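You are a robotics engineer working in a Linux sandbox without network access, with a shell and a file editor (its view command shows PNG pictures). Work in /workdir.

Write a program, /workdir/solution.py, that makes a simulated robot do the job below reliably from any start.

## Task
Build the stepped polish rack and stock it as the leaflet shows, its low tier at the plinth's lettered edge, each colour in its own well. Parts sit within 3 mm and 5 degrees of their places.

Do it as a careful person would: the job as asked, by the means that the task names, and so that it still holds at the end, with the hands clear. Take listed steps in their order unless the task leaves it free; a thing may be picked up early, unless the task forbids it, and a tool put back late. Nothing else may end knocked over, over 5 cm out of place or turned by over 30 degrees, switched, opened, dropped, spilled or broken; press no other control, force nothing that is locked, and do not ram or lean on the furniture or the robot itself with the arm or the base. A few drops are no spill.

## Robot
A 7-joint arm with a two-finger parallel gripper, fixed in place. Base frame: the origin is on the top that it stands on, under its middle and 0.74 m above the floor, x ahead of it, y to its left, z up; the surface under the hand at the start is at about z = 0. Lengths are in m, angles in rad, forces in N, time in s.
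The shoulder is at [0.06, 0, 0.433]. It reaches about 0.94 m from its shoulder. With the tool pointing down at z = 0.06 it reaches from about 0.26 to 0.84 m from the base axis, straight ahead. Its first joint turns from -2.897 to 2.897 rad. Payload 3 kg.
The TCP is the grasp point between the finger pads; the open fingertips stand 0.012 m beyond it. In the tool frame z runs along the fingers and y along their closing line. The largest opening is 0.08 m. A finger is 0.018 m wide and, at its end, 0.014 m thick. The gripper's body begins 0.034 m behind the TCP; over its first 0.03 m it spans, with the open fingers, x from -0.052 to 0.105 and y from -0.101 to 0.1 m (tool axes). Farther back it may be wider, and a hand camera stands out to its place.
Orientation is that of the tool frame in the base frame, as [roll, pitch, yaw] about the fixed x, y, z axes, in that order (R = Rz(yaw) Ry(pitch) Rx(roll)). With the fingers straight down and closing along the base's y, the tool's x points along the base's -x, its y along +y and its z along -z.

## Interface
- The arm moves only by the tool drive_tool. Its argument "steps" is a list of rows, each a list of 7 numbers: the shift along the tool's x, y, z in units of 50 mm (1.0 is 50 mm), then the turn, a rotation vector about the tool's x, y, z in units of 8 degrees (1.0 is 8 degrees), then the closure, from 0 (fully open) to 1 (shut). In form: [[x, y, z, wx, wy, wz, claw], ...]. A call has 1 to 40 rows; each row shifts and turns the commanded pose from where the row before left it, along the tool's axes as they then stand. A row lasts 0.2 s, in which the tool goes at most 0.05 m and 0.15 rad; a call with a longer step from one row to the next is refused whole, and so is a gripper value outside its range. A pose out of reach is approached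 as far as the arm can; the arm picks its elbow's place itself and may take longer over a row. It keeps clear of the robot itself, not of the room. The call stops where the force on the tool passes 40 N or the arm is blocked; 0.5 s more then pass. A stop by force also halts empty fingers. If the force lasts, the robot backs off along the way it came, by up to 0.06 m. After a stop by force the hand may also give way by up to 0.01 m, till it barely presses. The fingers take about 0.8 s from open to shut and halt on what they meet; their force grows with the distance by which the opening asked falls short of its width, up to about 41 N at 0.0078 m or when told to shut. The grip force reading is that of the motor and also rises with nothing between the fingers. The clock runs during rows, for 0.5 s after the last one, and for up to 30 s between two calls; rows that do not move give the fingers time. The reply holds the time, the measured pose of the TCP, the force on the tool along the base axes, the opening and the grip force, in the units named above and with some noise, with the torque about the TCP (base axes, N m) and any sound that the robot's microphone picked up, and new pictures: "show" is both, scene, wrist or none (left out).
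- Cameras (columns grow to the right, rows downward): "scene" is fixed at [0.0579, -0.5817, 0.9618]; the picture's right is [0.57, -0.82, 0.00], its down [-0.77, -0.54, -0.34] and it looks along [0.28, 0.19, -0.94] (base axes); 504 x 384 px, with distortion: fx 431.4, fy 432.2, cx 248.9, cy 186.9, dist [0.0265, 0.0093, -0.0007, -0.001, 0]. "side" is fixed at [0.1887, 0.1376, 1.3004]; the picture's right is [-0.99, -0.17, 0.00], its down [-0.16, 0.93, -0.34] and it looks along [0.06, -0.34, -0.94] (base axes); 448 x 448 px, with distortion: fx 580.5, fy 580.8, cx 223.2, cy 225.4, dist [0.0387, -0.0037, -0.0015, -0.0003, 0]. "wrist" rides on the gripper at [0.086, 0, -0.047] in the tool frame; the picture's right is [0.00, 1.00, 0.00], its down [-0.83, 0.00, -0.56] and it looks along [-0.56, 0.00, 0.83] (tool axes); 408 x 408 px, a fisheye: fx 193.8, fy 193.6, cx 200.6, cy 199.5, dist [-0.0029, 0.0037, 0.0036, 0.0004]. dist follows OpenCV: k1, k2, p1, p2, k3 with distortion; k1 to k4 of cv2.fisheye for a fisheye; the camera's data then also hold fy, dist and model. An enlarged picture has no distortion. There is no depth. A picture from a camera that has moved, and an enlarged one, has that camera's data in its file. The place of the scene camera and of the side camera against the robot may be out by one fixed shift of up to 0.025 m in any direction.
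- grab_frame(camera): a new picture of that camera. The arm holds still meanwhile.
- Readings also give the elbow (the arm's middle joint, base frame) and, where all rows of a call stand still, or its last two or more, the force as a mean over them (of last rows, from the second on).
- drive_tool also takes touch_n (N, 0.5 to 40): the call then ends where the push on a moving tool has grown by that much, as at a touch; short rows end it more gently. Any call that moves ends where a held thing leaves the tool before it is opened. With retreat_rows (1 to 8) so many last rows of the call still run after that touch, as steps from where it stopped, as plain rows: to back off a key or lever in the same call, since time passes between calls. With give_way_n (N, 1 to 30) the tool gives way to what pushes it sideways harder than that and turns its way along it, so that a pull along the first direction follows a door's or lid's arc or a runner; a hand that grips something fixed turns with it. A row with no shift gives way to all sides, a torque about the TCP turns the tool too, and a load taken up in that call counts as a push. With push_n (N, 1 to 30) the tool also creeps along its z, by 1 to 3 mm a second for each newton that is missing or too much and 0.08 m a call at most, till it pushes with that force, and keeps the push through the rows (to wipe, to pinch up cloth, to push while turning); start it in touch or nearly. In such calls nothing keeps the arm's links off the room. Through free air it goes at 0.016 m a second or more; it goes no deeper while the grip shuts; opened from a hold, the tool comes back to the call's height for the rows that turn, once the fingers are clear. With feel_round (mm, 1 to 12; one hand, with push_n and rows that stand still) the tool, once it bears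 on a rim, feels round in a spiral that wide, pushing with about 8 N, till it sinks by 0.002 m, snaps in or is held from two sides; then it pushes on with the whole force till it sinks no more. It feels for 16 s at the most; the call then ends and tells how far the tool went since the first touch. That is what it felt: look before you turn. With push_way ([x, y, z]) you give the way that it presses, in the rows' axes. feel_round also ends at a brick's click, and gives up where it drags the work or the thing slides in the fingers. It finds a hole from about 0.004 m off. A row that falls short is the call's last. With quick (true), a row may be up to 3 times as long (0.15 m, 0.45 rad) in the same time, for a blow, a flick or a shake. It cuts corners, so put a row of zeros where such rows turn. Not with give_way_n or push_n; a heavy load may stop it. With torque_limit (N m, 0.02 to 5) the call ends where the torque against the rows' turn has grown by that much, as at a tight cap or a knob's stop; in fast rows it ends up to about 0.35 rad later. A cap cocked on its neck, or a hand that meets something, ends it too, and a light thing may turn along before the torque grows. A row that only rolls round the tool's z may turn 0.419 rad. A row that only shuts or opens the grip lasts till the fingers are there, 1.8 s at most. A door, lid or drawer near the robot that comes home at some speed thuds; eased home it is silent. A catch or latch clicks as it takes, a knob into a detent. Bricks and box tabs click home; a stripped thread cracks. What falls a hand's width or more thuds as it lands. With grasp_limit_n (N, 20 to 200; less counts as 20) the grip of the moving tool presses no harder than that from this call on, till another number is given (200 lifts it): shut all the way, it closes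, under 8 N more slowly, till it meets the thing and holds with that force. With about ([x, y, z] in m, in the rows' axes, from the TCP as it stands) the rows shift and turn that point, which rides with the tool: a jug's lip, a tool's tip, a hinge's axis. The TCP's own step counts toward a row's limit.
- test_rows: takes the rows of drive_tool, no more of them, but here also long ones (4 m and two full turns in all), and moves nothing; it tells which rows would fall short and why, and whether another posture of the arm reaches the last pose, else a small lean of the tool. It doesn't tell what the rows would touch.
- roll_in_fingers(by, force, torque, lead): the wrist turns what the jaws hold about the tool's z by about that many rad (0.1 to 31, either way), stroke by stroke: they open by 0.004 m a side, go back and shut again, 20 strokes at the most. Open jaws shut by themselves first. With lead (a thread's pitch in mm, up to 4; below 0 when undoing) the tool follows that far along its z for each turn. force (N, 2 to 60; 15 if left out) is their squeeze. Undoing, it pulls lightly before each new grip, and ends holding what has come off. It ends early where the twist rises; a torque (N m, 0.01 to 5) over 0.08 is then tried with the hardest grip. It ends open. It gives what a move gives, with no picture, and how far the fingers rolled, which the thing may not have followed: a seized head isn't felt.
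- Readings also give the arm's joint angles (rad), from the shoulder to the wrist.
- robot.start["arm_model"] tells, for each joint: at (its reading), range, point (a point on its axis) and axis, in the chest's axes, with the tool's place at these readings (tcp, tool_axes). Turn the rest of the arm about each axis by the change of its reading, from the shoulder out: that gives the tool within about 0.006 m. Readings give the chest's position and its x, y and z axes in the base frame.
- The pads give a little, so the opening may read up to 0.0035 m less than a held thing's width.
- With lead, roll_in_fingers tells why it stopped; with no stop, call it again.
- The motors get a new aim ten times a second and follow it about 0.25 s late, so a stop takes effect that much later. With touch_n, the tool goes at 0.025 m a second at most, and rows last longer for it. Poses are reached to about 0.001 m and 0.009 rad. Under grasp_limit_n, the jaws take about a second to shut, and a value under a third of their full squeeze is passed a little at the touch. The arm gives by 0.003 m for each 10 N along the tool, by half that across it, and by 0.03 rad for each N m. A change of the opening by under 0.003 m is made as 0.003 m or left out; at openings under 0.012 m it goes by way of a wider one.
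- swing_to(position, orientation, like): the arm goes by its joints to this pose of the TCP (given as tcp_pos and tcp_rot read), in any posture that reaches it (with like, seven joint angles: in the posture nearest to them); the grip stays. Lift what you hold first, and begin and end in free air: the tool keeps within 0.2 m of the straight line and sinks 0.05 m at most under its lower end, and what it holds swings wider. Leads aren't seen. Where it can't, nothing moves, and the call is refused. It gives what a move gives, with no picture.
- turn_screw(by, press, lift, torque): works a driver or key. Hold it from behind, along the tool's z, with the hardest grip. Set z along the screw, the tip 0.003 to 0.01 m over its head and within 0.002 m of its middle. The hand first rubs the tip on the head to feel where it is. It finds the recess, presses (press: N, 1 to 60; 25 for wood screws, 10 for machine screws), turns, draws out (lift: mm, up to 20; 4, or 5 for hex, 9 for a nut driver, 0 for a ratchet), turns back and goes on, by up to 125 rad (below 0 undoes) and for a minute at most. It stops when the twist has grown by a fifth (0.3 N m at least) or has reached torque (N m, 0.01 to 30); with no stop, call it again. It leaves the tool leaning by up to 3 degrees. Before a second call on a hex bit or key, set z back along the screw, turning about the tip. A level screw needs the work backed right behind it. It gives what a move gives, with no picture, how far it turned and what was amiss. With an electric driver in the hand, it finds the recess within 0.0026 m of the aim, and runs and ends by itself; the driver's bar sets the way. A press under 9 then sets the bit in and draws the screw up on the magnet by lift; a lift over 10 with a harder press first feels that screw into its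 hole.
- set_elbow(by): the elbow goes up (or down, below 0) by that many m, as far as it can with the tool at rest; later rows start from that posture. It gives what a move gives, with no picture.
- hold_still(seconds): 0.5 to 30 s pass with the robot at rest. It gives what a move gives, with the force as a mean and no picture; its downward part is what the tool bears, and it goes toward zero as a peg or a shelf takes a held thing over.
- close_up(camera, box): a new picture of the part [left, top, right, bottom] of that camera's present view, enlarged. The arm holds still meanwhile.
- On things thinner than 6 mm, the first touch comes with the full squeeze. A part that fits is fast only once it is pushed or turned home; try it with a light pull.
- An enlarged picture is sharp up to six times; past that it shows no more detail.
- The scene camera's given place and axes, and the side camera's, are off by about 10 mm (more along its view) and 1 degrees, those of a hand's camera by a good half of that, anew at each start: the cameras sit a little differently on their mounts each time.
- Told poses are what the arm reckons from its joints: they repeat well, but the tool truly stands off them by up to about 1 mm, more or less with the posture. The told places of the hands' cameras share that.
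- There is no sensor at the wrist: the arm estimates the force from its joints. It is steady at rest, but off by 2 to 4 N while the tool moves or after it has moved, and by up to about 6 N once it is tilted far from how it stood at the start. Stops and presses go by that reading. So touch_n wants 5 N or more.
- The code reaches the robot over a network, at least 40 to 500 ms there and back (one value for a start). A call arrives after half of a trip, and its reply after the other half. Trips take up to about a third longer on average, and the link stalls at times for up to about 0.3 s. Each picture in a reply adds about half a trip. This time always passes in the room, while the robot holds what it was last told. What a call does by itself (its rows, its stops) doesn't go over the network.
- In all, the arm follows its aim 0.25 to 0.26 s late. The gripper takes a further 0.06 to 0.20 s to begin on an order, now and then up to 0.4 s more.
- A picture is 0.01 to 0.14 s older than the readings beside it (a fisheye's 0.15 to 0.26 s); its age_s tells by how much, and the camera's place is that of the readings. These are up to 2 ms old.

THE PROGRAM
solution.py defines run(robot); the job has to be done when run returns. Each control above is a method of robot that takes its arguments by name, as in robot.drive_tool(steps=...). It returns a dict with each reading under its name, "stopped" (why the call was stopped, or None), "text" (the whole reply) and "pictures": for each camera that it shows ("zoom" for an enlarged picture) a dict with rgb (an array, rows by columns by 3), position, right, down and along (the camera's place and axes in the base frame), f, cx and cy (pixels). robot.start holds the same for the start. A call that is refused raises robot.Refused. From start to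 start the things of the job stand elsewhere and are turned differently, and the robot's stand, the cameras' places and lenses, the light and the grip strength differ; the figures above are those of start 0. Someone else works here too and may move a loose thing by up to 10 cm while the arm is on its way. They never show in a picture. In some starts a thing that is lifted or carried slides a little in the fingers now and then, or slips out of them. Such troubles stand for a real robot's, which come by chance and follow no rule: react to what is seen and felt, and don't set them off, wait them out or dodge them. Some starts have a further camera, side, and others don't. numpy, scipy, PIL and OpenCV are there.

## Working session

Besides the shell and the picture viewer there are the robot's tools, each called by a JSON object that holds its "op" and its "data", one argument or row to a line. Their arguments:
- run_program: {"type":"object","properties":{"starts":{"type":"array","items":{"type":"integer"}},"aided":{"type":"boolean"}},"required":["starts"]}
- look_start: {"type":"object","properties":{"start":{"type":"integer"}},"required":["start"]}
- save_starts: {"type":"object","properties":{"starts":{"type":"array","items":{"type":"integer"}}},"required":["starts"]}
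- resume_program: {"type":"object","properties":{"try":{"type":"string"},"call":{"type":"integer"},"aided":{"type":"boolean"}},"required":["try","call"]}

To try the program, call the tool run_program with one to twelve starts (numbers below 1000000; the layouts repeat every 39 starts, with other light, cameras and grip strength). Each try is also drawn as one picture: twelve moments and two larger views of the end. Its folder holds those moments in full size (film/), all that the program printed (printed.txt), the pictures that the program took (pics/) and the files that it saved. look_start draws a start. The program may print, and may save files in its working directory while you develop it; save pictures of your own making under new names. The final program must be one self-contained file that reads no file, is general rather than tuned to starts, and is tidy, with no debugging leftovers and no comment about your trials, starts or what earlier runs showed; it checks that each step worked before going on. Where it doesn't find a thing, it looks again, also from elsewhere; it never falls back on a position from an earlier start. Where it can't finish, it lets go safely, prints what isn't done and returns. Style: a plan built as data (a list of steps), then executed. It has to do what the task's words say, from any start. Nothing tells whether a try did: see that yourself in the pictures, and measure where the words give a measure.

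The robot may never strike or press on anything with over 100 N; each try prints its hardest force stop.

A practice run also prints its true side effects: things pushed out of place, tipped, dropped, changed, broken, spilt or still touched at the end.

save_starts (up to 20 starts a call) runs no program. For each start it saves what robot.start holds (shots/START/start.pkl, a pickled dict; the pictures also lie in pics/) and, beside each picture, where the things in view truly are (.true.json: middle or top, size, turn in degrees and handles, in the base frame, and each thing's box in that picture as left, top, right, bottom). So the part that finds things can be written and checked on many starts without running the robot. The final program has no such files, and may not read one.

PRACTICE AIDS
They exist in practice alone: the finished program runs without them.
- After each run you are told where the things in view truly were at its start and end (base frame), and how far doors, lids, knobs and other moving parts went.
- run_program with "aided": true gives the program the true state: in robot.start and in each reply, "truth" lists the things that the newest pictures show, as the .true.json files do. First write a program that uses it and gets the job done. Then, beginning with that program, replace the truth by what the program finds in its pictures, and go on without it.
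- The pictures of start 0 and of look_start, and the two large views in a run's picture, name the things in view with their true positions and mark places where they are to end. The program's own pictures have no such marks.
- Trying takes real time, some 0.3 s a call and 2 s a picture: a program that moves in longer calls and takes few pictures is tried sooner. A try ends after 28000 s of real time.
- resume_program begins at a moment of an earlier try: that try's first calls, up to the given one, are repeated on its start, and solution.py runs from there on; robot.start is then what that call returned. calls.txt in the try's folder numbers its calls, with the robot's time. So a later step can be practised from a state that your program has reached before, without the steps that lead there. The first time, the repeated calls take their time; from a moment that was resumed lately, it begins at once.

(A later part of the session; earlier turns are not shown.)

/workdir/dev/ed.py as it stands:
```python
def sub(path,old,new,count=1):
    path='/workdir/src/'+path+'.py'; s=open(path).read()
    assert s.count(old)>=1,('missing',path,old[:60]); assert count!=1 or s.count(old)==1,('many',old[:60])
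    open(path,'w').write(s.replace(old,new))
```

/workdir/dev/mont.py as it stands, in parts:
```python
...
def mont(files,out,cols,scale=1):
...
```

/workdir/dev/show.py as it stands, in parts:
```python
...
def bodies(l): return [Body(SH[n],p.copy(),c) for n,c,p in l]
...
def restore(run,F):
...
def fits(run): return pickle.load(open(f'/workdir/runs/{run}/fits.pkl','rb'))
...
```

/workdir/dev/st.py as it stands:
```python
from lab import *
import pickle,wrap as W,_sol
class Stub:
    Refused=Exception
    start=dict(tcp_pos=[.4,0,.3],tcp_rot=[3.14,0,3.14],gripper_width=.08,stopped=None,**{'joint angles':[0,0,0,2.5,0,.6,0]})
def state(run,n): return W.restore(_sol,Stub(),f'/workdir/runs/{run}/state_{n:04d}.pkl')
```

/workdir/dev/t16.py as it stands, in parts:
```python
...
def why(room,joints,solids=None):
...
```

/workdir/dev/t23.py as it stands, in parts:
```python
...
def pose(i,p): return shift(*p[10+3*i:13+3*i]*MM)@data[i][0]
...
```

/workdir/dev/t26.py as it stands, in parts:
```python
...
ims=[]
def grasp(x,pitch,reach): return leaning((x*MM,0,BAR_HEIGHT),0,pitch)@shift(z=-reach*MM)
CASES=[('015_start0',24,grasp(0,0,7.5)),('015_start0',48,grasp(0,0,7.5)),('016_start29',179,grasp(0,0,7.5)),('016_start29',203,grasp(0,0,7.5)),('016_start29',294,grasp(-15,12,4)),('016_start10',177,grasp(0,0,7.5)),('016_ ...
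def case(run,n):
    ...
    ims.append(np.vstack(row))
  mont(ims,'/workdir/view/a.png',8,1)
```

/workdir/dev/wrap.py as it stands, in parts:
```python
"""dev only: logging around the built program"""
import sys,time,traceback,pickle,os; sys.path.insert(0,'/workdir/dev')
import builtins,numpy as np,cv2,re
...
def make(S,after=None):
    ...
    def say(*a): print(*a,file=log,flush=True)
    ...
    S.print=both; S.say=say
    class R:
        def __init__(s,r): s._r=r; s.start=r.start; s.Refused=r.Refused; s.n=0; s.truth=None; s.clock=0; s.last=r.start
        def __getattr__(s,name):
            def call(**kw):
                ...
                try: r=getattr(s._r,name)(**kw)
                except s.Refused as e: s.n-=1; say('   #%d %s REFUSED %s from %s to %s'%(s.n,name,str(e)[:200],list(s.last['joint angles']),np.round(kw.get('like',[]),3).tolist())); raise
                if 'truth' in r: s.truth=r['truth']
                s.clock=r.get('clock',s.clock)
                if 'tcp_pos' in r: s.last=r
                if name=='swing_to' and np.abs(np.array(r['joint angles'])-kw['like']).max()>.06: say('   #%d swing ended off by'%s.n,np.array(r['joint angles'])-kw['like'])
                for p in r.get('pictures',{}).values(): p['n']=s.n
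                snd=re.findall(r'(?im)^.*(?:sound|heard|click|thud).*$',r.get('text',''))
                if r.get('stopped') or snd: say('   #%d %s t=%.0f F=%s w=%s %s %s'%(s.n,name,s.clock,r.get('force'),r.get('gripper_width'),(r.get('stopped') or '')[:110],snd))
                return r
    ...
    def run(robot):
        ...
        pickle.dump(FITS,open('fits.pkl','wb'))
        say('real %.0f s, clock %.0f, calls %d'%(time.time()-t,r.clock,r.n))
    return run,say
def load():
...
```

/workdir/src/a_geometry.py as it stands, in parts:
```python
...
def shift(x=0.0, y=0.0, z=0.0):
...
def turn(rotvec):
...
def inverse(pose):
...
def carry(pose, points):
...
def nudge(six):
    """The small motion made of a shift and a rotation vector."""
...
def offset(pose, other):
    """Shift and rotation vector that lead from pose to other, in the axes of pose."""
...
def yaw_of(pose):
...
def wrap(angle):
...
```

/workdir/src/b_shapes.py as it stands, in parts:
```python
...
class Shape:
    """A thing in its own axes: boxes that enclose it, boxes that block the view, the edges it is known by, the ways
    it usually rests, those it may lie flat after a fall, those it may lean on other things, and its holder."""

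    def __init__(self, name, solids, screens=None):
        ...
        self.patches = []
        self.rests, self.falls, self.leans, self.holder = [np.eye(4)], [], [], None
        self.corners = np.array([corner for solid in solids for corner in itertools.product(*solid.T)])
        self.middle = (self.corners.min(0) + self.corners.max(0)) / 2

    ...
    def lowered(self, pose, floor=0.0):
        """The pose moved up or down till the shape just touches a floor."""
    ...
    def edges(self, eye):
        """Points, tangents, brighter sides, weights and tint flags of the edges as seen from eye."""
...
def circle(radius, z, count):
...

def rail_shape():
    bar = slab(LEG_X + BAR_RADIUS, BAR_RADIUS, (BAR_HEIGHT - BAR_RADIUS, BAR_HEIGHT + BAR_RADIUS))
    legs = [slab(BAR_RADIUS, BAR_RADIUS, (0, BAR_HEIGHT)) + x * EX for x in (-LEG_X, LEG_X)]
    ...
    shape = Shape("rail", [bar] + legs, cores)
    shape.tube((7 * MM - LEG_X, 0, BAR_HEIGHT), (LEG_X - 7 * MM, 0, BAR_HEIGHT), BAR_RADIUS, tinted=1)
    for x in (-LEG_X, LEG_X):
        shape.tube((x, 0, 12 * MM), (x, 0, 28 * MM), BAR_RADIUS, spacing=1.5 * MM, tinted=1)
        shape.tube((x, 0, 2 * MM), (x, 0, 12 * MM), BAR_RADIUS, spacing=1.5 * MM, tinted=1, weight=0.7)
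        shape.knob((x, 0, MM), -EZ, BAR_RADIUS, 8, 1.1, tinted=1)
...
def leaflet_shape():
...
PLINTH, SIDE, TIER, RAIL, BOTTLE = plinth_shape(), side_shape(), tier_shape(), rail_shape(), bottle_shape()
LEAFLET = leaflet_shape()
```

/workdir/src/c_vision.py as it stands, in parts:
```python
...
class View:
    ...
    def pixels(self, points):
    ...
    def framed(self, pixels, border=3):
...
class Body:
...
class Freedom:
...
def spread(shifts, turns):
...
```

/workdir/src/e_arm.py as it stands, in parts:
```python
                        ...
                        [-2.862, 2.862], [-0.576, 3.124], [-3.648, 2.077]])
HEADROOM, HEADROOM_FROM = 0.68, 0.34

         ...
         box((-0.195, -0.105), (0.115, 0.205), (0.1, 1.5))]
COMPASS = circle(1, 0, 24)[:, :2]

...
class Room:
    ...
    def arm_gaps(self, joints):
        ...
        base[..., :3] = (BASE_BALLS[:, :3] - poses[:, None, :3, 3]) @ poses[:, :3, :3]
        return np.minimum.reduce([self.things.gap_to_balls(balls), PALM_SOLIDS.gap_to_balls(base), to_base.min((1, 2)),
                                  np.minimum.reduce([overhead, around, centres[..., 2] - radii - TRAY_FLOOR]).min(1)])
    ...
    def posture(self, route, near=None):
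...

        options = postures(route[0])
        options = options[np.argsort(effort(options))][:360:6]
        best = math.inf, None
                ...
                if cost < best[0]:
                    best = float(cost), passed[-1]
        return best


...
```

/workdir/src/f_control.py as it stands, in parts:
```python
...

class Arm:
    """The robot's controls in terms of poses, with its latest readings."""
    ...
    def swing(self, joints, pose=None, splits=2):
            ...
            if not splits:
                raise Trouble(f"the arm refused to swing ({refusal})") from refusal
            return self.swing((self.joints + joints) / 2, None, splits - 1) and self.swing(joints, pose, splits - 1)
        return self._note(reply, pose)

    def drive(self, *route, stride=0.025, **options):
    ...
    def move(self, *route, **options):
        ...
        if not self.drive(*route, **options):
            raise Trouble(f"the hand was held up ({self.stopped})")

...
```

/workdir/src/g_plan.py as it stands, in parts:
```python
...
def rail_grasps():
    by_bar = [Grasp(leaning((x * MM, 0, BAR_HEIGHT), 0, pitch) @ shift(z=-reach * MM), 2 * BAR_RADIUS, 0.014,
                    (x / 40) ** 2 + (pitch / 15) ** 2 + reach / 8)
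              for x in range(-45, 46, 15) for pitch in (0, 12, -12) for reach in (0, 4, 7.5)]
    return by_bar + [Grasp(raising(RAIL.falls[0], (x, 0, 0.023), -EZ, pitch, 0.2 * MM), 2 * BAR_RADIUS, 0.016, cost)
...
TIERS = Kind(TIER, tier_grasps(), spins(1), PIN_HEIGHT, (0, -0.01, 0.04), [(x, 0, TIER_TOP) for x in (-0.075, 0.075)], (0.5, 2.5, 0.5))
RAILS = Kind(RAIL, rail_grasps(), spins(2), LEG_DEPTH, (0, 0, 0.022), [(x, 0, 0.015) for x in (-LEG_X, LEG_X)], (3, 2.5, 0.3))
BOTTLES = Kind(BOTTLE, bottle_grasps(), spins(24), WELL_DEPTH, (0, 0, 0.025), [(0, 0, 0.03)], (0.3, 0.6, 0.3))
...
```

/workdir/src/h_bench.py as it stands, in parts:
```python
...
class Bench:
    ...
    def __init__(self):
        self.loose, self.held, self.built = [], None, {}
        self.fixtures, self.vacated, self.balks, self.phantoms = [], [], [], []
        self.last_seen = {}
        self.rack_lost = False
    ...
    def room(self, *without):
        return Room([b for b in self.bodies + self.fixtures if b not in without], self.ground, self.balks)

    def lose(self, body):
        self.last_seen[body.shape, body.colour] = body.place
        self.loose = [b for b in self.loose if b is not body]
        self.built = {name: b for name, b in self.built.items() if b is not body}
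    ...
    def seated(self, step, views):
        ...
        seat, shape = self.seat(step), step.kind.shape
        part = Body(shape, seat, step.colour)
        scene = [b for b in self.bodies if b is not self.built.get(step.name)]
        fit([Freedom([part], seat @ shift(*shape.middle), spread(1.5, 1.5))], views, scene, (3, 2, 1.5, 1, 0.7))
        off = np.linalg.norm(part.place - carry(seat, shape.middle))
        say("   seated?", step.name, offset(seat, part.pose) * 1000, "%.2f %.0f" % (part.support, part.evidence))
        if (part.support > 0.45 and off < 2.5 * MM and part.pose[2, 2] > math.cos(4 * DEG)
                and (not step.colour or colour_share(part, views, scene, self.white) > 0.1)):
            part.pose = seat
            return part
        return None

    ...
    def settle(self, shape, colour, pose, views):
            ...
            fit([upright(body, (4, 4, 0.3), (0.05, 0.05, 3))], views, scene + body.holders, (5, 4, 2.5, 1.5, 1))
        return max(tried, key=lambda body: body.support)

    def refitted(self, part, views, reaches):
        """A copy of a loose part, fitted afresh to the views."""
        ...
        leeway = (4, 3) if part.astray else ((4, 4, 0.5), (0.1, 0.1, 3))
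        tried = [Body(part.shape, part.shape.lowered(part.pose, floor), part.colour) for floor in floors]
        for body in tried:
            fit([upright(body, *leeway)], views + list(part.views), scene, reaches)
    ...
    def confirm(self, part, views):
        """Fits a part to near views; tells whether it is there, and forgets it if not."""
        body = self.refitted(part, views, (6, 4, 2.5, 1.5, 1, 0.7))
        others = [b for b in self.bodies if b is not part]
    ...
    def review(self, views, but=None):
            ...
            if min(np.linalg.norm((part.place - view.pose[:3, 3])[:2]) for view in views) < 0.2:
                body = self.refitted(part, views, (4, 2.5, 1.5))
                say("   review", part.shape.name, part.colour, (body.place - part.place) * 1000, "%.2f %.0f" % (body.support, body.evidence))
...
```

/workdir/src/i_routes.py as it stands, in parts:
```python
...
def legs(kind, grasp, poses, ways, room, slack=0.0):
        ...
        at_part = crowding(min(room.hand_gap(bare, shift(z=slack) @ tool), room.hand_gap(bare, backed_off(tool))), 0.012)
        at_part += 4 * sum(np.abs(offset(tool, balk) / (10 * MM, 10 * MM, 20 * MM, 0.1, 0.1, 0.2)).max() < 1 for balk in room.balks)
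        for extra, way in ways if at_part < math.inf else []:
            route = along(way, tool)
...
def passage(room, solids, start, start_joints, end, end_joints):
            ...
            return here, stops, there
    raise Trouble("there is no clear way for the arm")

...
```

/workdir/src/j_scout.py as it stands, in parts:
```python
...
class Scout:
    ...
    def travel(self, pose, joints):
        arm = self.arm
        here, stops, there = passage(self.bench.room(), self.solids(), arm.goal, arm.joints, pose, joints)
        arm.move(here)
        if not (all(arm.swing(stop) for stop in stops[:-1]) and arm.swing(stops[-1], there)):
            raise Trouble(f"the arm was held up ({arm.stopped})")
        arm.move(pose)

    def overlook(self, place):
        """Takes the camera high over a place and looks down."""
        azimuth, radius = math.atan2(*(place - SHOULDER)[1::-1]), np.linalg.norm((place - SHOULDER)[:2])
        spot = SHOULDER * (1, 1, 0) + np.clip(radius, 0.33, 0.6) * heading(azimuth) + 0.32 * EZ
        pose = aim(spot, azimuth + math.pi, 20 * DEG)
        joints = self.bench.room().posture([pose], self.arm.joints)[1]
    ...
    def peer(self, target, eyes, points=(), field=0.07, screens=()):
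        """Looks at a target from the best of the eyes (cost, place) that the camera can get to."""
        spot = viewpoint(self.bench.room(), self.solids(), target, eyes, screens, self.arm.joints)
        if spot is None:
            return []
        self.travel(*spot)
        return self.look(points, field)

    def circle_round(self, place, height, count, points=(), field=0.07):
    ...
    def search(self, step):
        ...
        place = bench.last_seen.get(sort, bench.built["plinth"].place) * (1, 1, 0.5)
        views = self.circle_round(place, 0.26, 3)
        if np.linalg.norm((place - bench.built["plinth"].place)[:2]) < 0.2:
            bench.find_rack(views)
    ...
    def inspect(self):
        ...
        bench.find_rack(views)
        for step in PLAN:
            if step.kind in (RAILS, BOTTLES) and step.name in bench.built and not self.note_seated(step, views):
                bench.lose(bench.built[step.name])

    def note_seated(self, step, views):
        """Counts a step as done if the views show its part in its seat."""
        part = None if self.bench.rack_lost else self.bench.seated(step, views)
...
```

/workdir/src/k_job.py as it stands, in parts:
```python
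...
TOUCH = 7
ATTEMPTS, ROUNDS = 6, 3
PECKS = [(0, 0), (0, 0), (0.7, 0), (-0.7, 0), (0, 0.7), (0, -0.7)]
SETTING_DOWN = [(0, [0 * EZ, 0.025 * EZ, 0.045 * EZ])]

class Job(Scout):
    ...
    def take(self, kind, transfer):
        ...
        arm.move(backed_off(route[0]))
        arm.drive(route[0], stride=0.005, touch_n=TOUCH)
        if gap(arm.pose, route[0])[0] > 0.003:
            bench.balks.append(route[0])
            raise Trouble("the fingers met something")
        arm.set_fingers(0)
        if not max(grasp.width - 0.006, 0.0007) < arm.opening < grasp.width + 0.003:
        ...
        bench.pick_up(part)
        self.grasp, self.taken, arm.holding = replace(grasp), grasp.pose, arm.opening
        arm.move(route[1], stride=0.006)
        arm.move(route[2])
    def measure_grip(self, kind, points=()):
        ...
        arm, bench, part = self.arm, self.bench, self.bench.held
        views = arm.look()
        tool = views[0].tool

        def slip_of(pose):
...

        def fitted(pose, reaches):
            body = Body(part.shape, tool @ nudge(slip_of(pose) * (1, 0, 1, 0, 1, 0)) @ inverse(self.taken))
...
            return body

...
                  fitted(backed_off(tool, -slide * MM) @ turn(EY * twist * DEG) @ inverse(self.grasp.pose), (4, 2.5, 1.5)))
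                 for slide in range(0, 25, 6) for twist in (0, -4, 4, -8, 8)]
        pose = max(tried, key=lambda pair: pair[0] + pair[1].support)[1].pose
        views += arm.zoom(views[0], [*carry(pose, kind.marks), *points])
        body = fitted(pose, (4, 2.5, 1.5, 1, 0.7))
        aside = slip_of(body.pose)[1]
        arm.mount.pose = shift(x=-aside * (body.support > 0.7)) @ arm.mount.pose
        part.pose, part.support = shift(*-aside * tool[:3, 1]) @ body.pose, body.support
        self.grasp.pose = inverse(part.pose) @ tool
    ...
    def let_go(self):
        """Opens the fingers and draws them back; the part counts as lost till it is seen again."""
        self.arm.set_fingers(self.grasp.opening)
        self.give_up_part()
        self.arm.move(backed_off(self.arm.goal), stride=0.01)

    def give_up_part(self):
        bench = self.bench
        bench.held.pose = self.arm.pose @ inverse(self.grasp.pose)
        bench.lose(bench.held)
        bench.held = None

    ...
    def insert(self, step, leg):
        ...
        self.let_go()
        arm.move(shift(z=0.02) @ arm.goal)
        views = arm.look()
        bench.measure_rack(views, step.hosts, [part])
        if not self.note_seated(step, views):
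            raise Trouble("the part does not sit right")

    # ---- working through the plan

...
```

View /workdir/runs/016_start10/film.png

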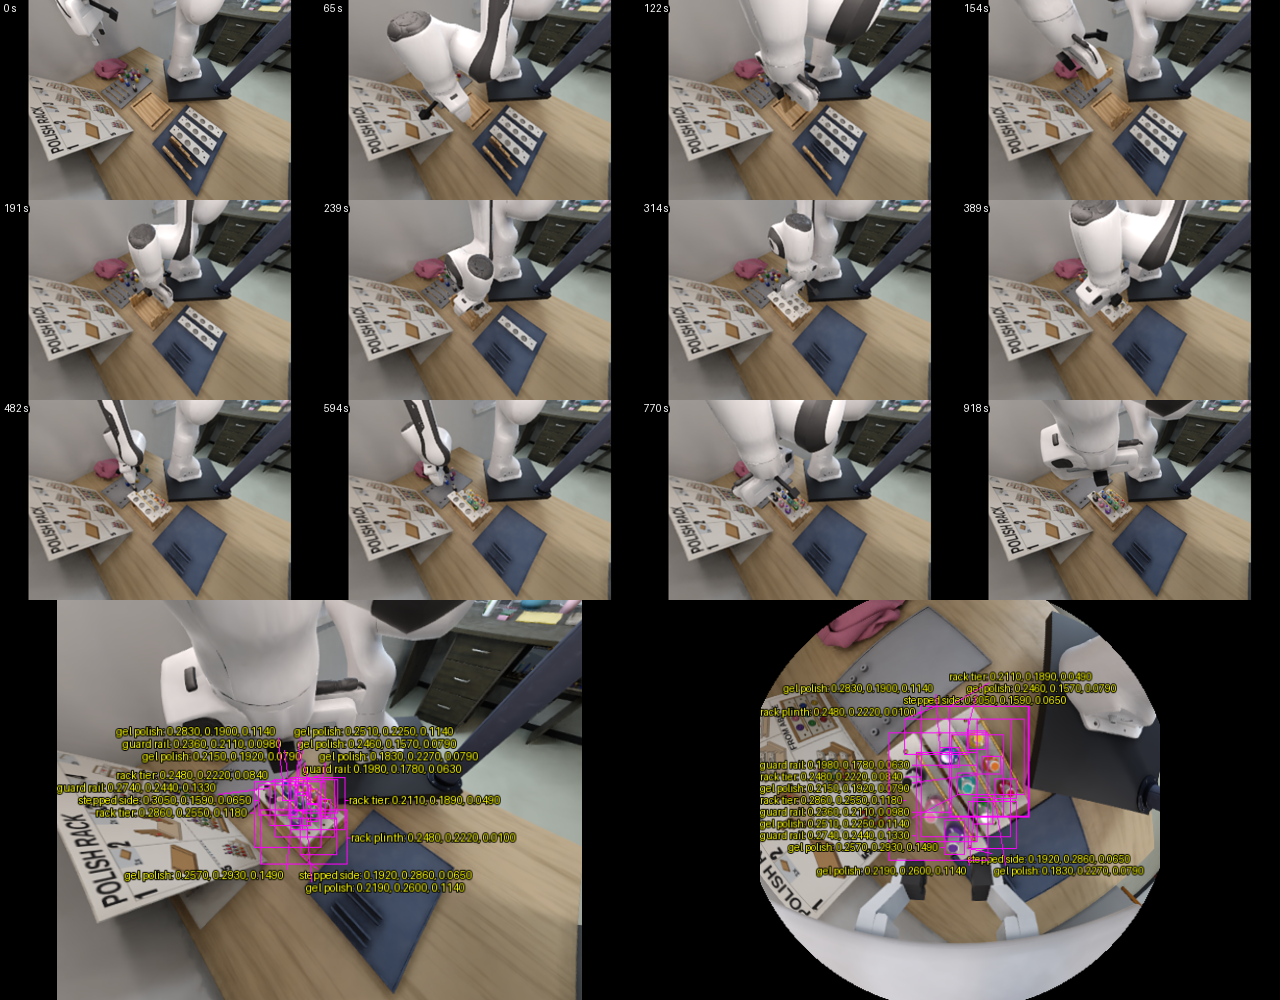

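```bash
cd /workdir; cat > solution.py <<'E'
import sys; sys.path.insert(0,'/workdir/dev')
import wrap,numpy as np
def run(robot):
    S=wrap.load(); a=S.Arm(robot); a.claw=1-.053/.08; p=a.pose.copy()
    np.set_printoptions(precision=3,suppress=True,linewidth=200)
    for z in (10,16,20,23,26,28,30,31,32,33):
        rows=[(S.offset(a.goal,S.shift(z=-z*.001)@p)/np.repeat([.05,8*S.DEG],3)/3).tolist()+[a.claw]]*3+[[0]*6+[a.claw]]*2
        r=robot.drive_tool(steps=rows); a._note(r,S.shift(z=-z*.001)@p)
        print(z,r['tcp_pos'],r['force'],r['ft_torque'],r['joint angles'],(r['stopped'] or '')[:20])
        if r['stopped'] or np.linalg.norm(r['force'])>15: break
    robot.grab_frame(camera='scene'); robot.close_up(camera='scene',box=[250,80,450,280]); robot.grab_frame(camera='wrist')
E
```

```text
(no output)
```

{"op": "resume_program", "data": {
  "try": "016_start10",
  "call": 109
}}

```text
start 10: the program ran to its end; ended at 236 s after 13 calls; force stops 0; side effects: pr wood board is still touched; picture: runs/017_start10/film.png
truly, at the start (base frame, m): rack plinth middle [0.248, 0.222, 0.01], turned -48.0 degrees; stepped side middle [0.11, 0.458, 0.066], turned -137.0 degrees; stepped side middle [0.147, 0.492, 0.066], turned -137.0 degrees; rack tier middle [-0.038, 0.321, 0.016], turned -47.0 degrees; guard rail middle [0.456, 0.066, 0.026], turned -41.0 degrees; gel polish middle [0.342, -0.064, 0.042], turned -41.0 degrees; gel polish middle [0.468, -0.021, 0.042], turned -41.0 degrees; gel polish middle [0.354, -0.01, 0.042], turned 150.0 degrees; rack tier middle [0.016, 0.371, 0.016], turned -47.0 degrees; guard rail middle [0.479, 0.092, 0.026], turned -41.0 degrees; gel polish middle [0.429, -0.064, 0.042], turned -41.0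 degrees; gel polish middle [0.281, -0.129, 0.034], turned 125.0 degrees; gel polish middle [0.418, 0.023, 0.042], turned -41.0 degrees; rack tier middle [0.07, 0.421, 0.016], turned -47.0 degrees; guard rail middle [0.502, 0.118, 0.026], turned -41.0 degrees; gel polish middle [0.391, -0.035, 0.042], turned -129.0 degrees
truly, at the end (base frame, m): rack plinth middle [0.248, 0.222, 0.01], turned -48.0 degrees; stepped side middle [0.192, 0.286, 0.065], turned -48.0 degrees; stepped side middle [0.305, 0.159, 0.065], turned -48.0 degrees; rack tier middle [-0.038, 0.321, 0.015], turned -47.0 degrees; guard rail middle [0.456, 0.066, 0.026], turned -41.0 degrees; gel polish middle [0.342, -0.064, 0.042], turned -41.0 degrees; gel polish middle [0.468, -0.021, 0.042], turned -41.0 degrees; gel polish middle [0.354, -0.01, 0.042], turned 150.0 degrees; rack tier middle [0.016, 0.371, 0.015], turned -47.0 degrees; guard rail middle [0.479, 0.092, 0.026], turned -41.0 degrees; gel polish middle [0.429, -0.064, 0.042], turned -41.0 degrees; gel polish middle [0.281, -0.129, 0.034], turned 125.0 degrees; gel polish middle [0.418, 0.023, 0.042], turned -41.0 degrees; rack tier middle [0.211, 0.189, 0.049], turned -48.0 degrees; guard rail middle [0.502, 0.118, 0.026], turned -41.0 degrees; gel polish middle [0.391, -0.035, 0.042], turned -129.0 degrees
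10 [-0.0477, 0.3322, 0.0453] [0.7, 1.1, -0.5] [-0.18, 0.03, 0.02] [1.587, 0.599, 0.157, 2.553, -0.887, 0.264, 0.295] 
16 [-0.0478, 0.332, 0.0387] [1.1, 0.3, -0.1] [-0.05, 0.14, 0.02] [1.602, 0.621, 0.14, 2.541, -0.902, 0.251, 0.311] 
20 [-0.0478, 0.3323, 0.0351] [0.5, 1.8, 0.1] [-0.15, 0.06, -0.08] [1.609, 0.634, 0.131, 2.534, -0.909, 0.244, 0.318] 
23 [-0.0476, 0.3322, 0.0322] [-0.4, 0.1, 0.4] [-0.05, -0.01, -0.03] [1.616, 0.644, 0.124, 2.527, -0.916, 0.239, 0.325] 
26 [-0.0475, 0.3322, 0.0291] [0.2, -0.2, 0.9] [-0.1, -0.06, -0.03] [1.621, 0.654, 0.117, 2.52, -0.922, 0.234, 0.332] 
28 [-0.0476, 0.3321, 0.0268] [-0.4, 0.5, 0.2] [-0.06, -0.11, -0.08] [1.627, 0.661, 0.112, 2.517, -0.927, 0.23, 0.335] 
30 [-0.0475, 0.3322, 0.0249] [1.7, 1.4, 0.3] [-0.19, 0.16, -0.16] [1.63, 0.668, 0.106, 2.513, -0.93, 0.227, 0.339] 
31 [-0.0476, 0.3323, 0.025] [2.0, -0.3, 3.1] [-0.13, 0.19, -0.09] [1.628, 0.668, 0.112, 2.512, -0.927, 0.234, 0.335] 
32 [-0.0476, 0.3323, 0.0249] [2.1, -0.3, 3.9] [-0.09, 0.19, -0.09] [1.625, 0.668, 0.113, 2.512, -0.925, 0.234, 0.332] 
33 [-0.0477, 0.3323, 0.0247] [3.1, -0.6, 9.6] [-0.3, 0.32, -0.06] [1.621, 0.67, 0.117, 2.51, -0.923, 0.234, 0.328]
```

```bash
cd /workdir; sed -n '489,504p' runs/016_start10/calls.txt | tr '\n' ';'; cat > dev/t28.py <<'E'
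from st import *
from t16 import why
job=state('016_start10',497); B=job.bench
place=B.last_seen[PLAN[-2].sort]*(1,1,.5); print(place, job.arm.goal[:3,3],job.arm.goal[:3,2],job.arm.goal[:3,0])
job.arm.opening=.025
room=B.room(); q=room.posture([job.arm.goal])[1]; job.arm.joints=q; why(room,q,job.solids())
def travel(pose,joints):
    here,stops,there=passage(room,job.solids(),job.arm.goal,job.arm.joints,pose,joints)
    print('travel to',pose[:3,3],'z',pose[:3,2],'x',pose[:3,0],'there',there[:3,3],len(stops)); why(room,stops[-1],job.solids()); why(room,joints,job.solids()); job.arm.goal,job.arm.joints=pose,joints
job.travel=travel; job.look=lambda *a:[]
job.circle_round(place,.26,3)
print([ (b.place,yaw_of(b.pose)) for b in B.bodies if b.shape is LEAFLET])
E
cd dev; python3 t28.py; ls ../runs/016_start10/film
```

```text
489 734.8 s grab_frame;490 740.2 s swing_to;491 741.1 s drive_tool;492 742.3 s hold_still;493 742.6 s grab_frame;494 744.2 s drive_tool;495 747.9 s swing_to;496 749.2 s drive_tool;497 751.1 s drive_tool;498 755.2 s swing_to;499 756.2 s drive_tool;500 757.4 s hold_still;501 757.6 s grab_frame;502 759.2 s drive_tool;503 762.9 s swing_to;504 764.2 s drive_tool;[0.29 0.26 0.07] [0.26 0.24 0.23] [ 0.06 -0.34 -0.94] [ 0.16 -0.93  0.34]
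q [ 0.94 -0.13  0.02  2.81 -0.37  0.74 -0.47] tcp [0.26 0.24 0.23] all 76 over 112(9) around 158(0) things 76(0) hand 43
travel to [0.29 0.26 0.21] z [ 0.  0. -1.] x [-0.77  0.64  0.  ] there [0.29 0.26 0.24] 1
q [ 0.84 -0.19 -0.01  2.89 -0.01  0.43  1.53] tcp [0.29 0.26 0.24] all 77 over 109(10) around 150(3) things 77(0) hand 43
q [ 0.84 -0.09 -0.01  2.89 -0.    0.34  1.53] tcp [0.29 0.26 0.21] all 77 over 94(9) around 163(0) things 77(0) hand 25
travel to [0.26 0.24 0.19] z [ 0.06 -0.34 -0.94] x [ 0.16 -0.93  0.34] there [0.26 0.24 0.24] 1
q [ 0.88 -0.16  0.09  2.82 -0.33  0.77 -0.51] tcp [0.26 0.24 0.24] all 76 over 112(10) around 154(3) things 76(0) hand 48
q [ 0.86  0.02  0.09  2.81 -0.45  0.61 -0.4 ] tcp [0.26 0.24 0.19] all 77 over 81(8) around 162(0) things 77(0) hand 21
travel to [0.3  0.34 0.21] z [-0. -0. -1.] x [ 0.77 -0.64  0.  ] there [0.3  0.34 0.24] 1
q [ 0.89 -0.01  0.07  2.69  0.    0.47 -1.49] tcp [0.3  0.34 0.24] all 57 over 57(9) around 145(16) things 76(0) hand 43
q [ 0.89  0.07  0.07  2.68 -0.01  0.39 -1.48] tcp [0.3  0.34 0.21] all 48 over 48(9) around 145(16) things 76(0) hand 26
[(array([0.56, 0.26, 0.14]), -0.7857987552760876)]
00_0s.png
01_65s.png
02_122s.png
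03_154s.png
04_191s.png
05_239s.png
06_314s.png
07_389s.png
08_482s.png
09_594s.png
10_770s.png
11_918s.png
```

```bash
cd /workdir/dev && python3 - <<'E'
from ed import sub
sub('b_shapes','''    it usually rests, those it may lie flat after a fall, those it may lean on other things, and its holder."""''','''    it usually rests, those it may lie flat after a fall, those it may lean on other things, its holder, and the
    form of it that is fitted from close by."""''')
sub('b_shapes','''        self.rests, self.falls, self.leans, self.holder = [np.eye(4)], [], [], None
''','''        self.rests, self.falls, self.leans, self.holder, self.close = [np.eye(4)], [], [], None, self
''')
sub('b_shapes','def rail_shape():\n','def rail_shape(tubes=1.0):\n    """Seen along its plane a rail is told by its ends alone, so from close by its tubes weigh little."""\n')
sub('b_shapes','BAR_HEIGHT), BAR_RADIUS, tinted=1)\n    for x','BAR_HEIGHT), BAR_RADIUS, tinted=1, weight=tubes)\n    for x')
sub('b_shapes','BAR_RADIUS, spacing=1.5 * MM, tinted=1)','BAR_RADIUS, spacing=1.5 * MM, tinted=1, weight=tubes)')
sub('b_shapes','tinted=1, weight=0.7)','tinted=1, weight=0.7 * tubes)')
sub('b_shapes','LEAFLET = leaflet_shape()','LEAFLET, RAIL.close = leaflet_shape(), rail_shape(0.1)')
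sub('g_plan','''                    (x / 40) ** 2 + (pitch / 15) ** 2 + reach / 8)
              for x in range(-45, 46, 15) for pitch in (0, 12, -12) for reach in (0, 4, 7.5)]''','''                    (x / 15) ** 2 + (pitch / 8) ** 2 + reach / 8)
              for x in range(-30, 46, 15) for pitch in (0, 12, -12) for reach in (0, 4, 7.5)]''')
sub('g_plan','[(x, 0, 0.015) for x in (-LEG_X, LEG_X)], (3, 2.5, 0.3))','[(x, 0, 0.028) for x in (-LEG_X, LEG_X)], (1, 0.7, 0.3))')
sub('k_job','''        views = arm.look()
        tool = views[0].tool
''','''        views = arm.look([*carry(arm.pose @ inverse(self.grasp.pose), kind.marks), *points])
        tool = views[0].tool
''')
sub('k_job','body = Body(part.shape, tool @','body = Body(part.shape.close, tool @')
sub('k_job','''        views += arm.zoom(views[0], [*carry(pose, kind.marks), *points])
''','')
sub('k_job','for slide in range(0, 25, 6) for twist','for slide in (0, 3, 7, 12, 18, 24) for twist')
sub('k_job','-0.002 * slide - 0.0125 * abs(twist) / kind.play[1]','-0.002 * slide - 0.0125 * abs(twist) / kind.play[1]')
E
cat > t29.py <<'E'
from t26 import *
import st,_sol
CASES+=[('016_start29',227,grasp(-45,0,7.5)),('016_start29',241,grasp(-45,0,7.5))]
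for run,n,g in CASES:
    V=case(run,n); f=[f for f in fits(run) if f['views'][-1][0]==n and f['who']=='fitted'][-1]
    job=st.Job(st.Stub()); B=job.bench; B.loose=bodies(f['scene']); tool=V[0].tool; B.held=Body(RAIL,tool@inverse(g))
    job.grasp=Grasp(g,.0048,.014,0); job.taken=g; job.arm.look=lambda *a:V
    job.measure_grip(RAILS); print(run,n,offset(g,job.grasp.pose)*1000,'%.2f %.0f'%(B.held.support,B.held.evidence),'tips',[(carry(B.held.pose,(x,0,0))-carry(tool@inverse(g),(x,0,0)))@tool[:3,:3]*1000 for x in (-.07,.07)])
E
time python3 t29.py
```

```text
015_start0 24 [ 0.46 -0.01 -2.62 -3.   -0.24 -0.46] 0.82 0 tips [array([-0.45, -0.16,  2.64]), array([-0.45, -0.09,  2.6 ])]
015_start0 48 [ 1.73 -0.01 -1.08 -8.55  5.23  1.47] 0.84 0 tips [array([-1.95, -0.25,  0.71]), array([-1.95, -0.46,  1.44])]
016_start29 179 [ 1.08  0.   -0.45 12.22  6.38 -1.46] 0.85 0 tips [array([-1.35,  0.41, -0.01]), array([-1.35,  0.62,  0.88])]
016_start29 203 [ 1.51  0.   -0.96  3.4   8.01 -0.63] 0.91 0 tips [array([-1.85,  0.1 ,  0.39]), array([-1.86,  0.19,  1.51])]
016_start29 294 [  2.99   0.04 -10.58   3.72   1.05  -1.41] 0.42 0 tips [array([-3.03,  0.01, 10.52]), array([-3.06,  0.31, 10.66])]
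016_start10 177 [ 1.2  -0.    0.03  0.5  12.92 -0.46] 0.90 0 tips [array([-1.74, -0.01, -0.95]), array([-1.75,  0.05,  0.85])]
016_start10 214 [   3.2    -0.25   -8.76  -27.03 -142.58   -3.06] 0.84 0 tips [array([ 2.43, -1.01, 17.52]), array([ 5.18, -1.1 , -2.24])]
016_start10 240 [ -0.55  -0.02  -2.28 -10.72  -9.36  -3.54] 0.61 0 tips [array([ 0.97, -0.54,  2.51]), array([ 0.96, -0.04,  1.2 ])]
016_start29 227 [-0.08 -0.    4.3   0.54 53.08 -0.03] 0.68 0 tips [array([-1.88,  0.02, -5.67]), array([-2.08,  0.03,  1.76])]
016_start29 241 [ 0.71 -0.    0.37  6.26 15.   -1.05] 0.59 0 tips [array([-1.33,  0.24, -0.76]), array([-1.35,  0.39,  1.34])]
real	0m14.314s
user	0m14.259s
sys	0m0.111s
```

```bash
cd /workdir; cat > dev/t30.py <<'E'
from t26 import *
def crop(v,P,pt,size=.008):
    p=carry(P,pt); c=v.pixels(p); h=max(12,np.linalg.norm(v.pixels(p+size*P[:3,1])-c),np.linalg.norm(v.pixels(p+size*P[:3,0])-c)*0); k=130/h
    im=cv2.warpAffine(v.rgb,np.array([[k,0,130-k*c[0]],[0,k,130-k*c[1]]]),(260,260),flags=cv2.INTER_CUBIC)
    pts,_,_,w,_=RAIL.edges(carry(inverse(P),v.pose[:3,3])); pts=pts[(w>0)]
    for q in v.pixels(carry(P,pts)): cv2.circle(im,tuple(int(x) for x in ((q-c)*k+130)*16),16,(0,255,255),-1,cv2.LINE_AA,4)
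    return im[:,:,::-1]
for run,n,g in [CASES[k] for k in (1,2,3,5,6,4)]:
    V=case(run,n); P=V[0].tool@inverse(g); p=carry(P,(.07,0,.005)); v=([w for w in V[1:] if w.framed(w.pixels(p),25)]+V[:1])[0]
    ims.append(crop(v,P,(.07,0,.005)))
for run,n in (('015_start0',12),('015_start0',36)):
    os.environ['FIRST']='225'
    F=[f for f in fits(run) if f['views'][-1][0]==n and f['who']=='refitted'][-1]; V=restore(run,F); P=bodies(F['after'])[0].pose
    for v in V[1:]:
        for x in (-.07,.07):
            if v.framed(v.pixels(carry(P,(x,0,.03))),25): ims.append(crop(v,P,(x,0,.028),.012))
mont(ims,'/workdir/view/a.png',6,1)
E
rm -f view/a.png; cd dev; python3 t30.py; grep -A3 -E "take.*rail" ../runs/016_start29/log.txt | grep -E "take|confirm" | cut -c1-100
```

```text
  take #160 t=326 rail  [ 377.9  -380.85   26.21] w 5 tool z [ 0. -0. -1.] at [ 0.  0. 42.] cost 0.7
   confirm [ 1.76  2.25 -0.37] 0.92 
  take #186 t=360 rail  [ 415.79 -386.43   26.57] w 5 tool z [ 0. -0. -1.] at [ 0.  0. 42.] cost 0.4
   confirm [-0.85  5.14 -0.21] 0.77 
  take #210 t=391 rail  [ 450.58 -380.33   26.49] w 5 tool z [ 0. -0. -1.] at [-45.   0.  42.] cost 
   confirm [-0.45  0.67 -1.41] 0.74 
  take #276 t=470 rail  [ 379.66 -378.61   25.84] w 5 tool z [ 0.21 -0.   -0.98] at [-15.83   0.    
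   confirm [-1.76  5.24 -0.22] 0.50 
```

View /workdir/view/a.png

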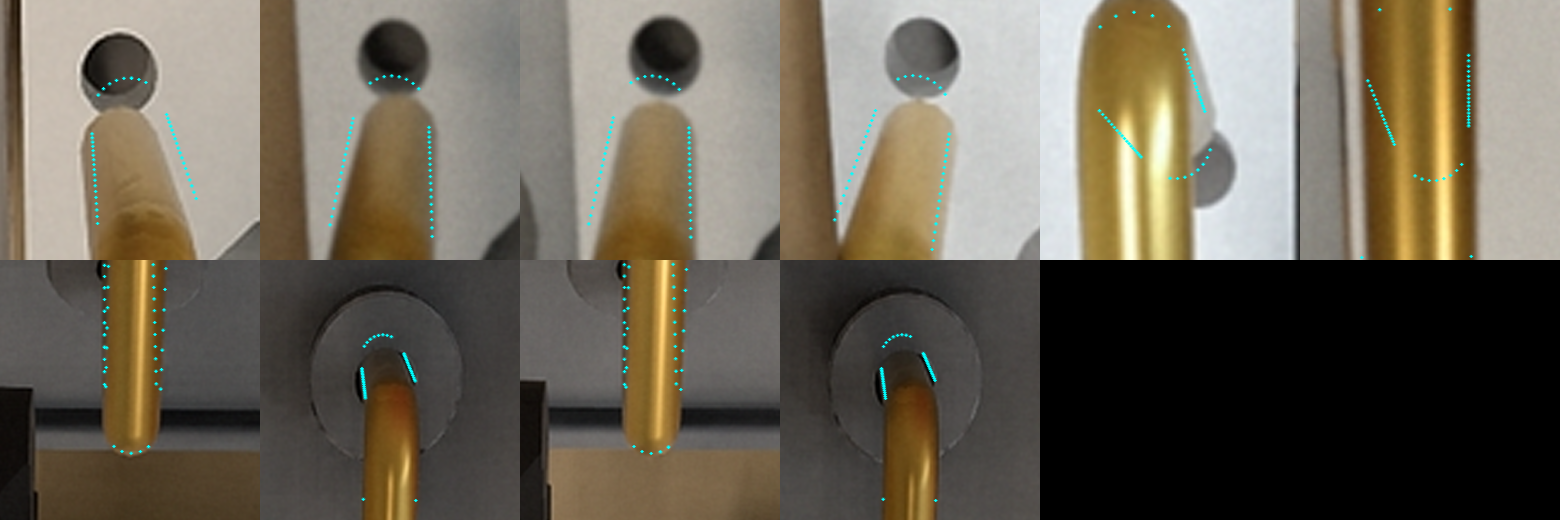

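```bash
cd /workdir/dev && python3 - <<'E'
from ed import sub
sub('k_job','''        def fitted(pose, reaches):
            body = Body(part.shape.close, tool @ nudge(slip_of(pose) * (1, 0, 1, 0, 1, 0)) @ inverse(self.taken))
            fit([Freedom([body], tool, spread((kind.play[1], 0.7, 2.5), kind.play))], views, bench.bodies, reaches)
            return body

        tried = [(-0.002 * slide - 0.0125 * abs(twist) / kind.play[1],
                  fitted(backed_off(tool, -slide * MM) @ turn(EY * twist * DEG) @ inverse(self.grasp.pose), (4, 2.5, 1.5)))
                 for slide in (0, 3, 7, 12, 18, 24) for twist in (0, -4, 4, -8, 8)]
        pose = max(tried, key=lambda pair: pair[0] + pair[1].support)[1].pose
        body = fitted(pose, (4, 2.5, 1.5, 1, 0.7))
''','''        def fitted(pose, reaches):
            body = Body(part.shape.close, tool @ nudge(slip_of(pose) * (1, 0, 1, 0, 1, 0)) @ inverse(self.taken))
            fit([Freedom([body], tool, spread((2, 0.7, 2.5), kind.play))], views, bench.bodies, reaches)
            return body

        best, merit = None, -1.0
        for drop, stray, twist in SLIPS:
            doubt = 0.004 * drop + 0.015 * abs(stray) + (0.2 + 0.005 * abs(twist)) / kind.play[1] * bool(twist)
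            if 0.9 - doubt > merit:
                slipped = backed_off(tool, -drop * MM) @ shift(stray * MM) @ turn(EY * twist * DEG)
                body = fitted(slipped @ inverse(self.grasp.pose), (4, 2.5, 1.5, 1))
                best, merit = max((best, merit), (body, body.support - doubt), key=lambda pair: pair[1])
        body = fitted(best.pose, (2.5, 1.5, 1, 0.7))
''')
sub('k_job','''SETTING_DOWN =''','''SLIPS = ([(drop, 0, twist) for twist in (0, -4, 4, -8, 8, -13, 13) for drop in (0, 3, 7, 12, 18, 24)]
         + [(0, stray, 0) for stray in (-6, 6, -12, 12)])
SETTING_DOWN =''')
sub('k_job','''        arm.drive(route[0], stride=0.005, touch_n=TOUCH)
        if gap(arm.pose, route[0])[0] > 0.003:
            bench.balks.append(route[0])
            raise Trouble("the fingers met something")
''','''        if not (arm.drive(backed_off(route[0], 0.007), stride=0.005, touch_n=TOUCH) and arm.drive(route[0], stride=0.002, touch_n=TOUCH)):
            arm.move(backed_off(arm.pose, MM))
        if gap(arm.goal, route[0])[0] > 0.0045:
            bench.balks.append(route[0])
            raise Trouble("the fingers met something")
''')
sub('k_job','''        self.grasp, self.taken, arm.holding = replace(grasp), grasp.pose, arm.opening
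''','''        self.taken = grasp.pose @ shift(*offset(route[0], arm.goal)[:3] * (1, 0, 1))
        self.grasp, arm.holding = replace(grasp, pose=self.taken), arm.opening
''')
sub('k_job','''        arm.move(shift(z=0.02) @ arm.goal)
        views = arm.look()
''','''        arm.move(shift(z=0.02) @ arm.goal)
        aslant = shift(*-0.03 * bench.built["plinth"].pose[:3, 1]) @ arm.goal
        passed = follow(arm.joints, between(arm.goal, aslant, 0.01))
        if kind is RAILS and passed is not None and bench.room().gap_along(passed, self.solids()) > 0.008:
            arm.move(aslant)
        views = arm.look(carry(part.pose, kind.marks) if kind is RAILS else ())
''')
sub('k_job','''        self.arm.set_fingers(self.grasp.opening)
        self.give_up_part()
''','''        self.arm.set_fingers(self.grasp.opening)
        self.give_up_part(lingers=True)
''')
sub('k_job','''    def give_up_part(self):
        bench = self.bench
        bench.held.pose = self.arm.pose @ inverse(self.grasp.pose)
        bench.lose(bench.held)
''','''    def give_up_part(self, lingers):
        bench = self.bench
        bench.held.pose = self.arm.pose @ inverse(self.grasp.pose)
        bench.lose(bench.held, lingers)
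''')
sub('k_job','''            self.give_up_part()

    def persist''','''            self.give_up_part(lingers=False)

    def persist''')
sub('k_job','ATTEMPTS, ROUNDS = 6, 3','ATTEMPTS, ROUNDS = 6, 2')
sub('h_bench','''        self.fixtures, self.vacated, self.balks, self.phantoms = [], [], [], []
''','''        self.fixtures, self.vacated, self.balks, self.phantoms, self.ghosts = [], [], [], [], []
''')
sub('h_bench','''        return Room([b for b in self.bodies + self.fixtures if b not in without], self.ground, self.balks)

    def lose(self, body):
        self.last_seen[body.shape, body.colour] = body.place
''','''        self.ghosts = [b for b in self.ghosts if (b.shape, b.colour) in self.missing()]
        return Room([b for b in self.bodies + self.fixtures + self.ghosts if b not in without], self.ground, self.balks)

    def lose(self, body, lingers=True):
        """Forgets where a thing is. Till it is found again the arm keeps off its last place, if it may linger there."""
        self.last_seen[body.shape, body.colour] = body.place
        self.ghosts = [b for b in self.ghosts if (b.shape, b.colour) in self.missing()] + [replace(body)] * lingers
''')
sub('h_bench','''        part = Body(shape, seat, step.colour)
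        scene''','''        part = Body(shape.close, seat, step.colour)
        scene''')
sub('h_bench','''        fit([Freedom([part], seat @ shift(*shape.middle), spread(1.5, 1.5))], views, scene, (3, 2, 1.5, 1, 0.7))
        off = np.linalg.norm(part.place - carry(seat, shape.middle))
''','''        fit([Freedom([part], seat @ shift(*shape.middle), spread((1, 1, 0.7), 1.5))], views, scene, (3, 2, 1.5, 1, 0.7))
        off = np.linalg.norm((part.place - carry(seat, shape.middle)) * (1, 1, 0.6))
''')
sub('h_bench','''            part.pose = seat
            return part
''','''            return Body(shape, seat, step.colour)
''')
sub('h_bench','''        tried = [Body(part.shape, part.shape.lowered(part.pose, floor), part.colour) for floor in floors]
''','''        strays = (0, -0.006, 0.006, -0.012, 0.012) if shape is RAIL.close else (0,)
        tried = [Body(shape, shape.lowered(part.pose, floor) @ shift(stray), part.colour) for floor in floors for stray in strays]
''')
sub('h_bench','def refitted(self, part, views, reaches):','def refitted(self, part, shape, views, reaches):')
sub('h_bench','''        return max(tried, key=lambda body: body.support)

    def confirm''','''        return max(tried, key=lambda body: body.support - 10 * np.linalg.norm((body.place - part.place)[:2]))

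    def confirm''')
sub('h_bench','self.refitted(part, views, (6,','self.refitted(part, part.shape.close, views, (6,')
sub('h_bench','self.refitted(part, views, (4,','self.refitted(part, part.shape, views, (4,')
sub('e_arm','PALM_SOLIDS.gap_to_balls(base), to_base.min((1, 2)),','PALM_SOLIDS.gap_to_balls(base) - SELF_MARGIN, to_base.min((1, 2)) - SELF_MARGIN,')
sub('e_arm','HEADROOM, HEADROOM_FROM = 0.68, 0.34','HEADROOM, HEADROOM_FROM, SELF_MARGIN = 0.68, 0.34, 0.018')
sub('e_arm','''        options = postures(route[0])
''','''        balked = 4 * sum(any(np.abs(offset(pose, balk) / BALK_SIZE).max() < 1 for pose in route) for balk in self.balks)
        options = postures(route[0])
''')
sub('e_arm','''                    best = float(cost), passed[-1]
        return best
''','''                    best = float(cost), passed[-1]
        return best[0] + balked, best[1]
''')
sub('e_arm','''COMPASS = ''','''BALK_SIZE = np.array([0.012, 0.012, 0.02, 0.12, 0.12, 0.4])
COMPASS = ''')
sub('i_routes','''        at_part += 4 * sum(np.abs(offset(tool, balk) / (10 * MM, 10 * MM, 20 * MM, 0.1, 0.1, 0.2)).max() < 1 for balk in room.balks)
''','')
sub('j_scout','''        here, stops, there = passage(self.bench.room(), self.solids(), arm.goal, arm.joints, pose, joints)
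        arm.move(here)
        if not (all(arm.swing(stop) for stop in stops[:-1]) and arm.swing(stops[-1], there)):
            raise Trouble(f"the arm was held up ({arm.stopped})")
        arm.move(pose)
''','''        try:
            here, stops, there = passage(self.bench.room(), self.solids(), arm.goal, arm.joints, pose, joints)
            arm.move(here)
            for stop in stops[:-1]:
                arm.swing(stop)
            arm.swing(stops[-1], there)
            arm.move(pose, stride=0.015)
        except Hindrance:
            self.bench.balks.append(pose)
            raise
''')
sub('j_scout','''        spot = viewpoint(self.bench.room(), self.solids(), target, eyes, screens, self.arm.joints)
        if spot is None:
            return []
        self.travel(*spot)
        return self.look(points, field)
''','''        for _ in range(3):
            spot = viewpoint(self.bench.room(), self.solids(), target, eyes, screens, self.arm.joints)
            if spot is None:
                break
            try:
                self.travel(*spot)
                return self.look(points, field)
            except Hindrance as hindrance:
                print(f"another viewpoint is needed: {hindrance}")
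        return []
''')
sub('j_scout','''        views = self.circle_round(place, 0.26, 3)
''','''        top = max([0.12] + [carry(b.pose, b.shape.corners)[:, 2].max() for b in bench.built.values()])
        views = self.circle_round(place, top + 0.14, 3)
''')
sub('j_scout','''        for step in PLAN:
            if step.kind in (RAILS, BOTTLES) and step.name in bench.built and not self.note_seated(step, views):
                bench.lose(bench.built[step.name])
''','''        for step in PLAN:
            if step.kind in (RAILS, BOTTLES) and not self.note_seated(step, views):
                place = bench.built[step.name].place
                if not self.note_seated(step, self.circle_round(place, place[2] + 0.19, 2, [place], 0.16)):
                    bench.lose(bench.built[step.name])
''')
sub('f_control','''class Arm:''','''class Hindrance(Trouble):
    """The arm did not get to where it was sent."""


class Arm:''')
sub('f_control','''                raise Trouble(f"the arm refused to swing ({refusal})") from refusal
            return self.swing((self.joints + joints) / 2, None, splits - 1) and self.swing(joints, pose, splits - 1)
        return self._note(reply, pose)
''','''                raise Hindrance(f"the arm refused to swing ({refusal})") from refusal
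            self.swing((self.joints + joints) / 2, None, splits - 1)
            self.swing(joints, pose, splits - 1)
        else:
            if not self._note(reply, pose):
                raise Hindrance(f"the arm was held up ({self.stopped})")
''')
sub('f_control','raise Trouble(f"the hand was held up','raise Hindrance(f"the hand was held up')
sub('i_routes','raise Trouble("there is no clear way','raise Hindrance("there is no clear way')
s=open('wrap.py').read()
s=s.replace("                if 'truth' in r:","                if 'tcp_pos' in r: CALLS.append((s.n,name,{k:r[k] for k in ('clock','tcp_pos','tcp_rot','force','joint angles','gripper_width','stopped')}))\n                if 'truth' in r:")
s=s.replace("    class R:","    CALLS=[]\n    class R:")
s=s.replace("say('real %.0f s, clock %.0f, calls %d'%(time.time()-t,r.clock,r.n))","import resource; pickle.dump(CALLS,open('calls.pkl','wb')); say('real %.0f s, cpu %.0f, rss %.0f MB, clock %.0f, calls %d'%(time.time()-t,time.process_time(),resource.getrusage(0).ru_maxrss/1e3,r.clock,r.n))")
s=s.replace("(r.get('stopped') or '')[:110]","(r.get('stopped') or '')[:80]+' at %s'%r.get('tcp_pos')")
s=s.replace("np.abs(np.array(r['joint angles'])-kw['like']).max()>.06","np.abs(np.array(r['joint angles'])-kw['like'])[[1,3,4,5,6]].max()>.12")
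open('wrap.py','w').write(s)
E
time python3 t29.py; python3 t25.py | cut -c1-120
```

```text
015_start0 24 [ 0.53 -0.01 -2.44 -3.   -2.96 -0.73] 0.85 0 tips [array([-0.4 , -0.18,  2.65]), array([-0.4 , -0.07,  2.24])]
015_start0 48 [ 1.88 -0.   -0.65 -9.15 -1.53  1.47] 0.84 0 tips [array([-1.82, -0.28,  0.76]), array([-1.82, -0.49,  0.55])]
016_start29 179 [ 1.1   0.   -0.39 12.26  5.62 -1.41] 0.82 0 tips [array([-1.33,  0.41, -0.01]), array([-1.33,  0.62,  0.77])]
016_start29 203 [ 1.66 -0.   -0.46  2.86  0.25 -0.88] 0.90 0 tips [array([-1.67,  0.06,  0.44]), array([-1.67,  0.18,  0.48])]
016_start29 294 [-2.67 -0.03 -5.47 -4.89 -9.97  0.05] 0.41 0 tips [array([ 2.99, -0.13,  6.05]), array([ 3.28, -0.27,  4.68])]
016_start10 177 [ 1.57  0.   -0.63  1.2   4.02 -0.35] 0.90 0 tips [array([-1.75,  0.03,  0.35]), array([-1.75,  0.08,  0.91])]
016_start10 214 [-0.84  0.    0.13  1.88 -0.39 -1.08] 0.66 0 tips [array([ 0.85, -0.02, -0.1 ]), array([ 0.86,  0.19, -0.16])]
016_start10 240 [ -0.45  -0.01  -0.53 -15.64   1.54  -2.33] 0.60 0 tips [array([ 0.38, -0.72,  0.49]), array([ 0.38, -0.39,  0.71])]
016_start29 227 [-0.13  0.09 -8.17 11.35 -4.95  1.17] 0.47 0 tips [array([0.38, 0.51, 8.29]), array([0.38, 0.34, 7.6 ])]
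016_start29 241 [ 0.31  0.03 -3.51  7.67 -7.58 -2.45] 0.52 0 tips [array([0.04, 0.26, 3.71]), array([0.03, 0.6 , 2.64])]
real	0m6.861s
user	0m6.931s
sys	0m0.079s
Traceback (most recent call last):
  File "/workdir/dev/t25.py", line 13, in <module>
    job.measure_grip(BOTTLES); print(n,offset(g,job.grasp.pose)*1000,'%.2f'%B.held.support,'foot',(B.held.pose[:3,3]-(tool@inverse(g))[:3,3])*1000)
    ~~~~~~~~~~~~~~~~^^^^^^^^^
  File "/tmp/_sol_4659.py", line 1853, in measure_grip
    views = arm.look([*carry(arm.pose @ inverse(self.grasp.pose), kind.marks), *points])
TypeError: <lambda>() takes 0 positional arguments but 1 was given
```

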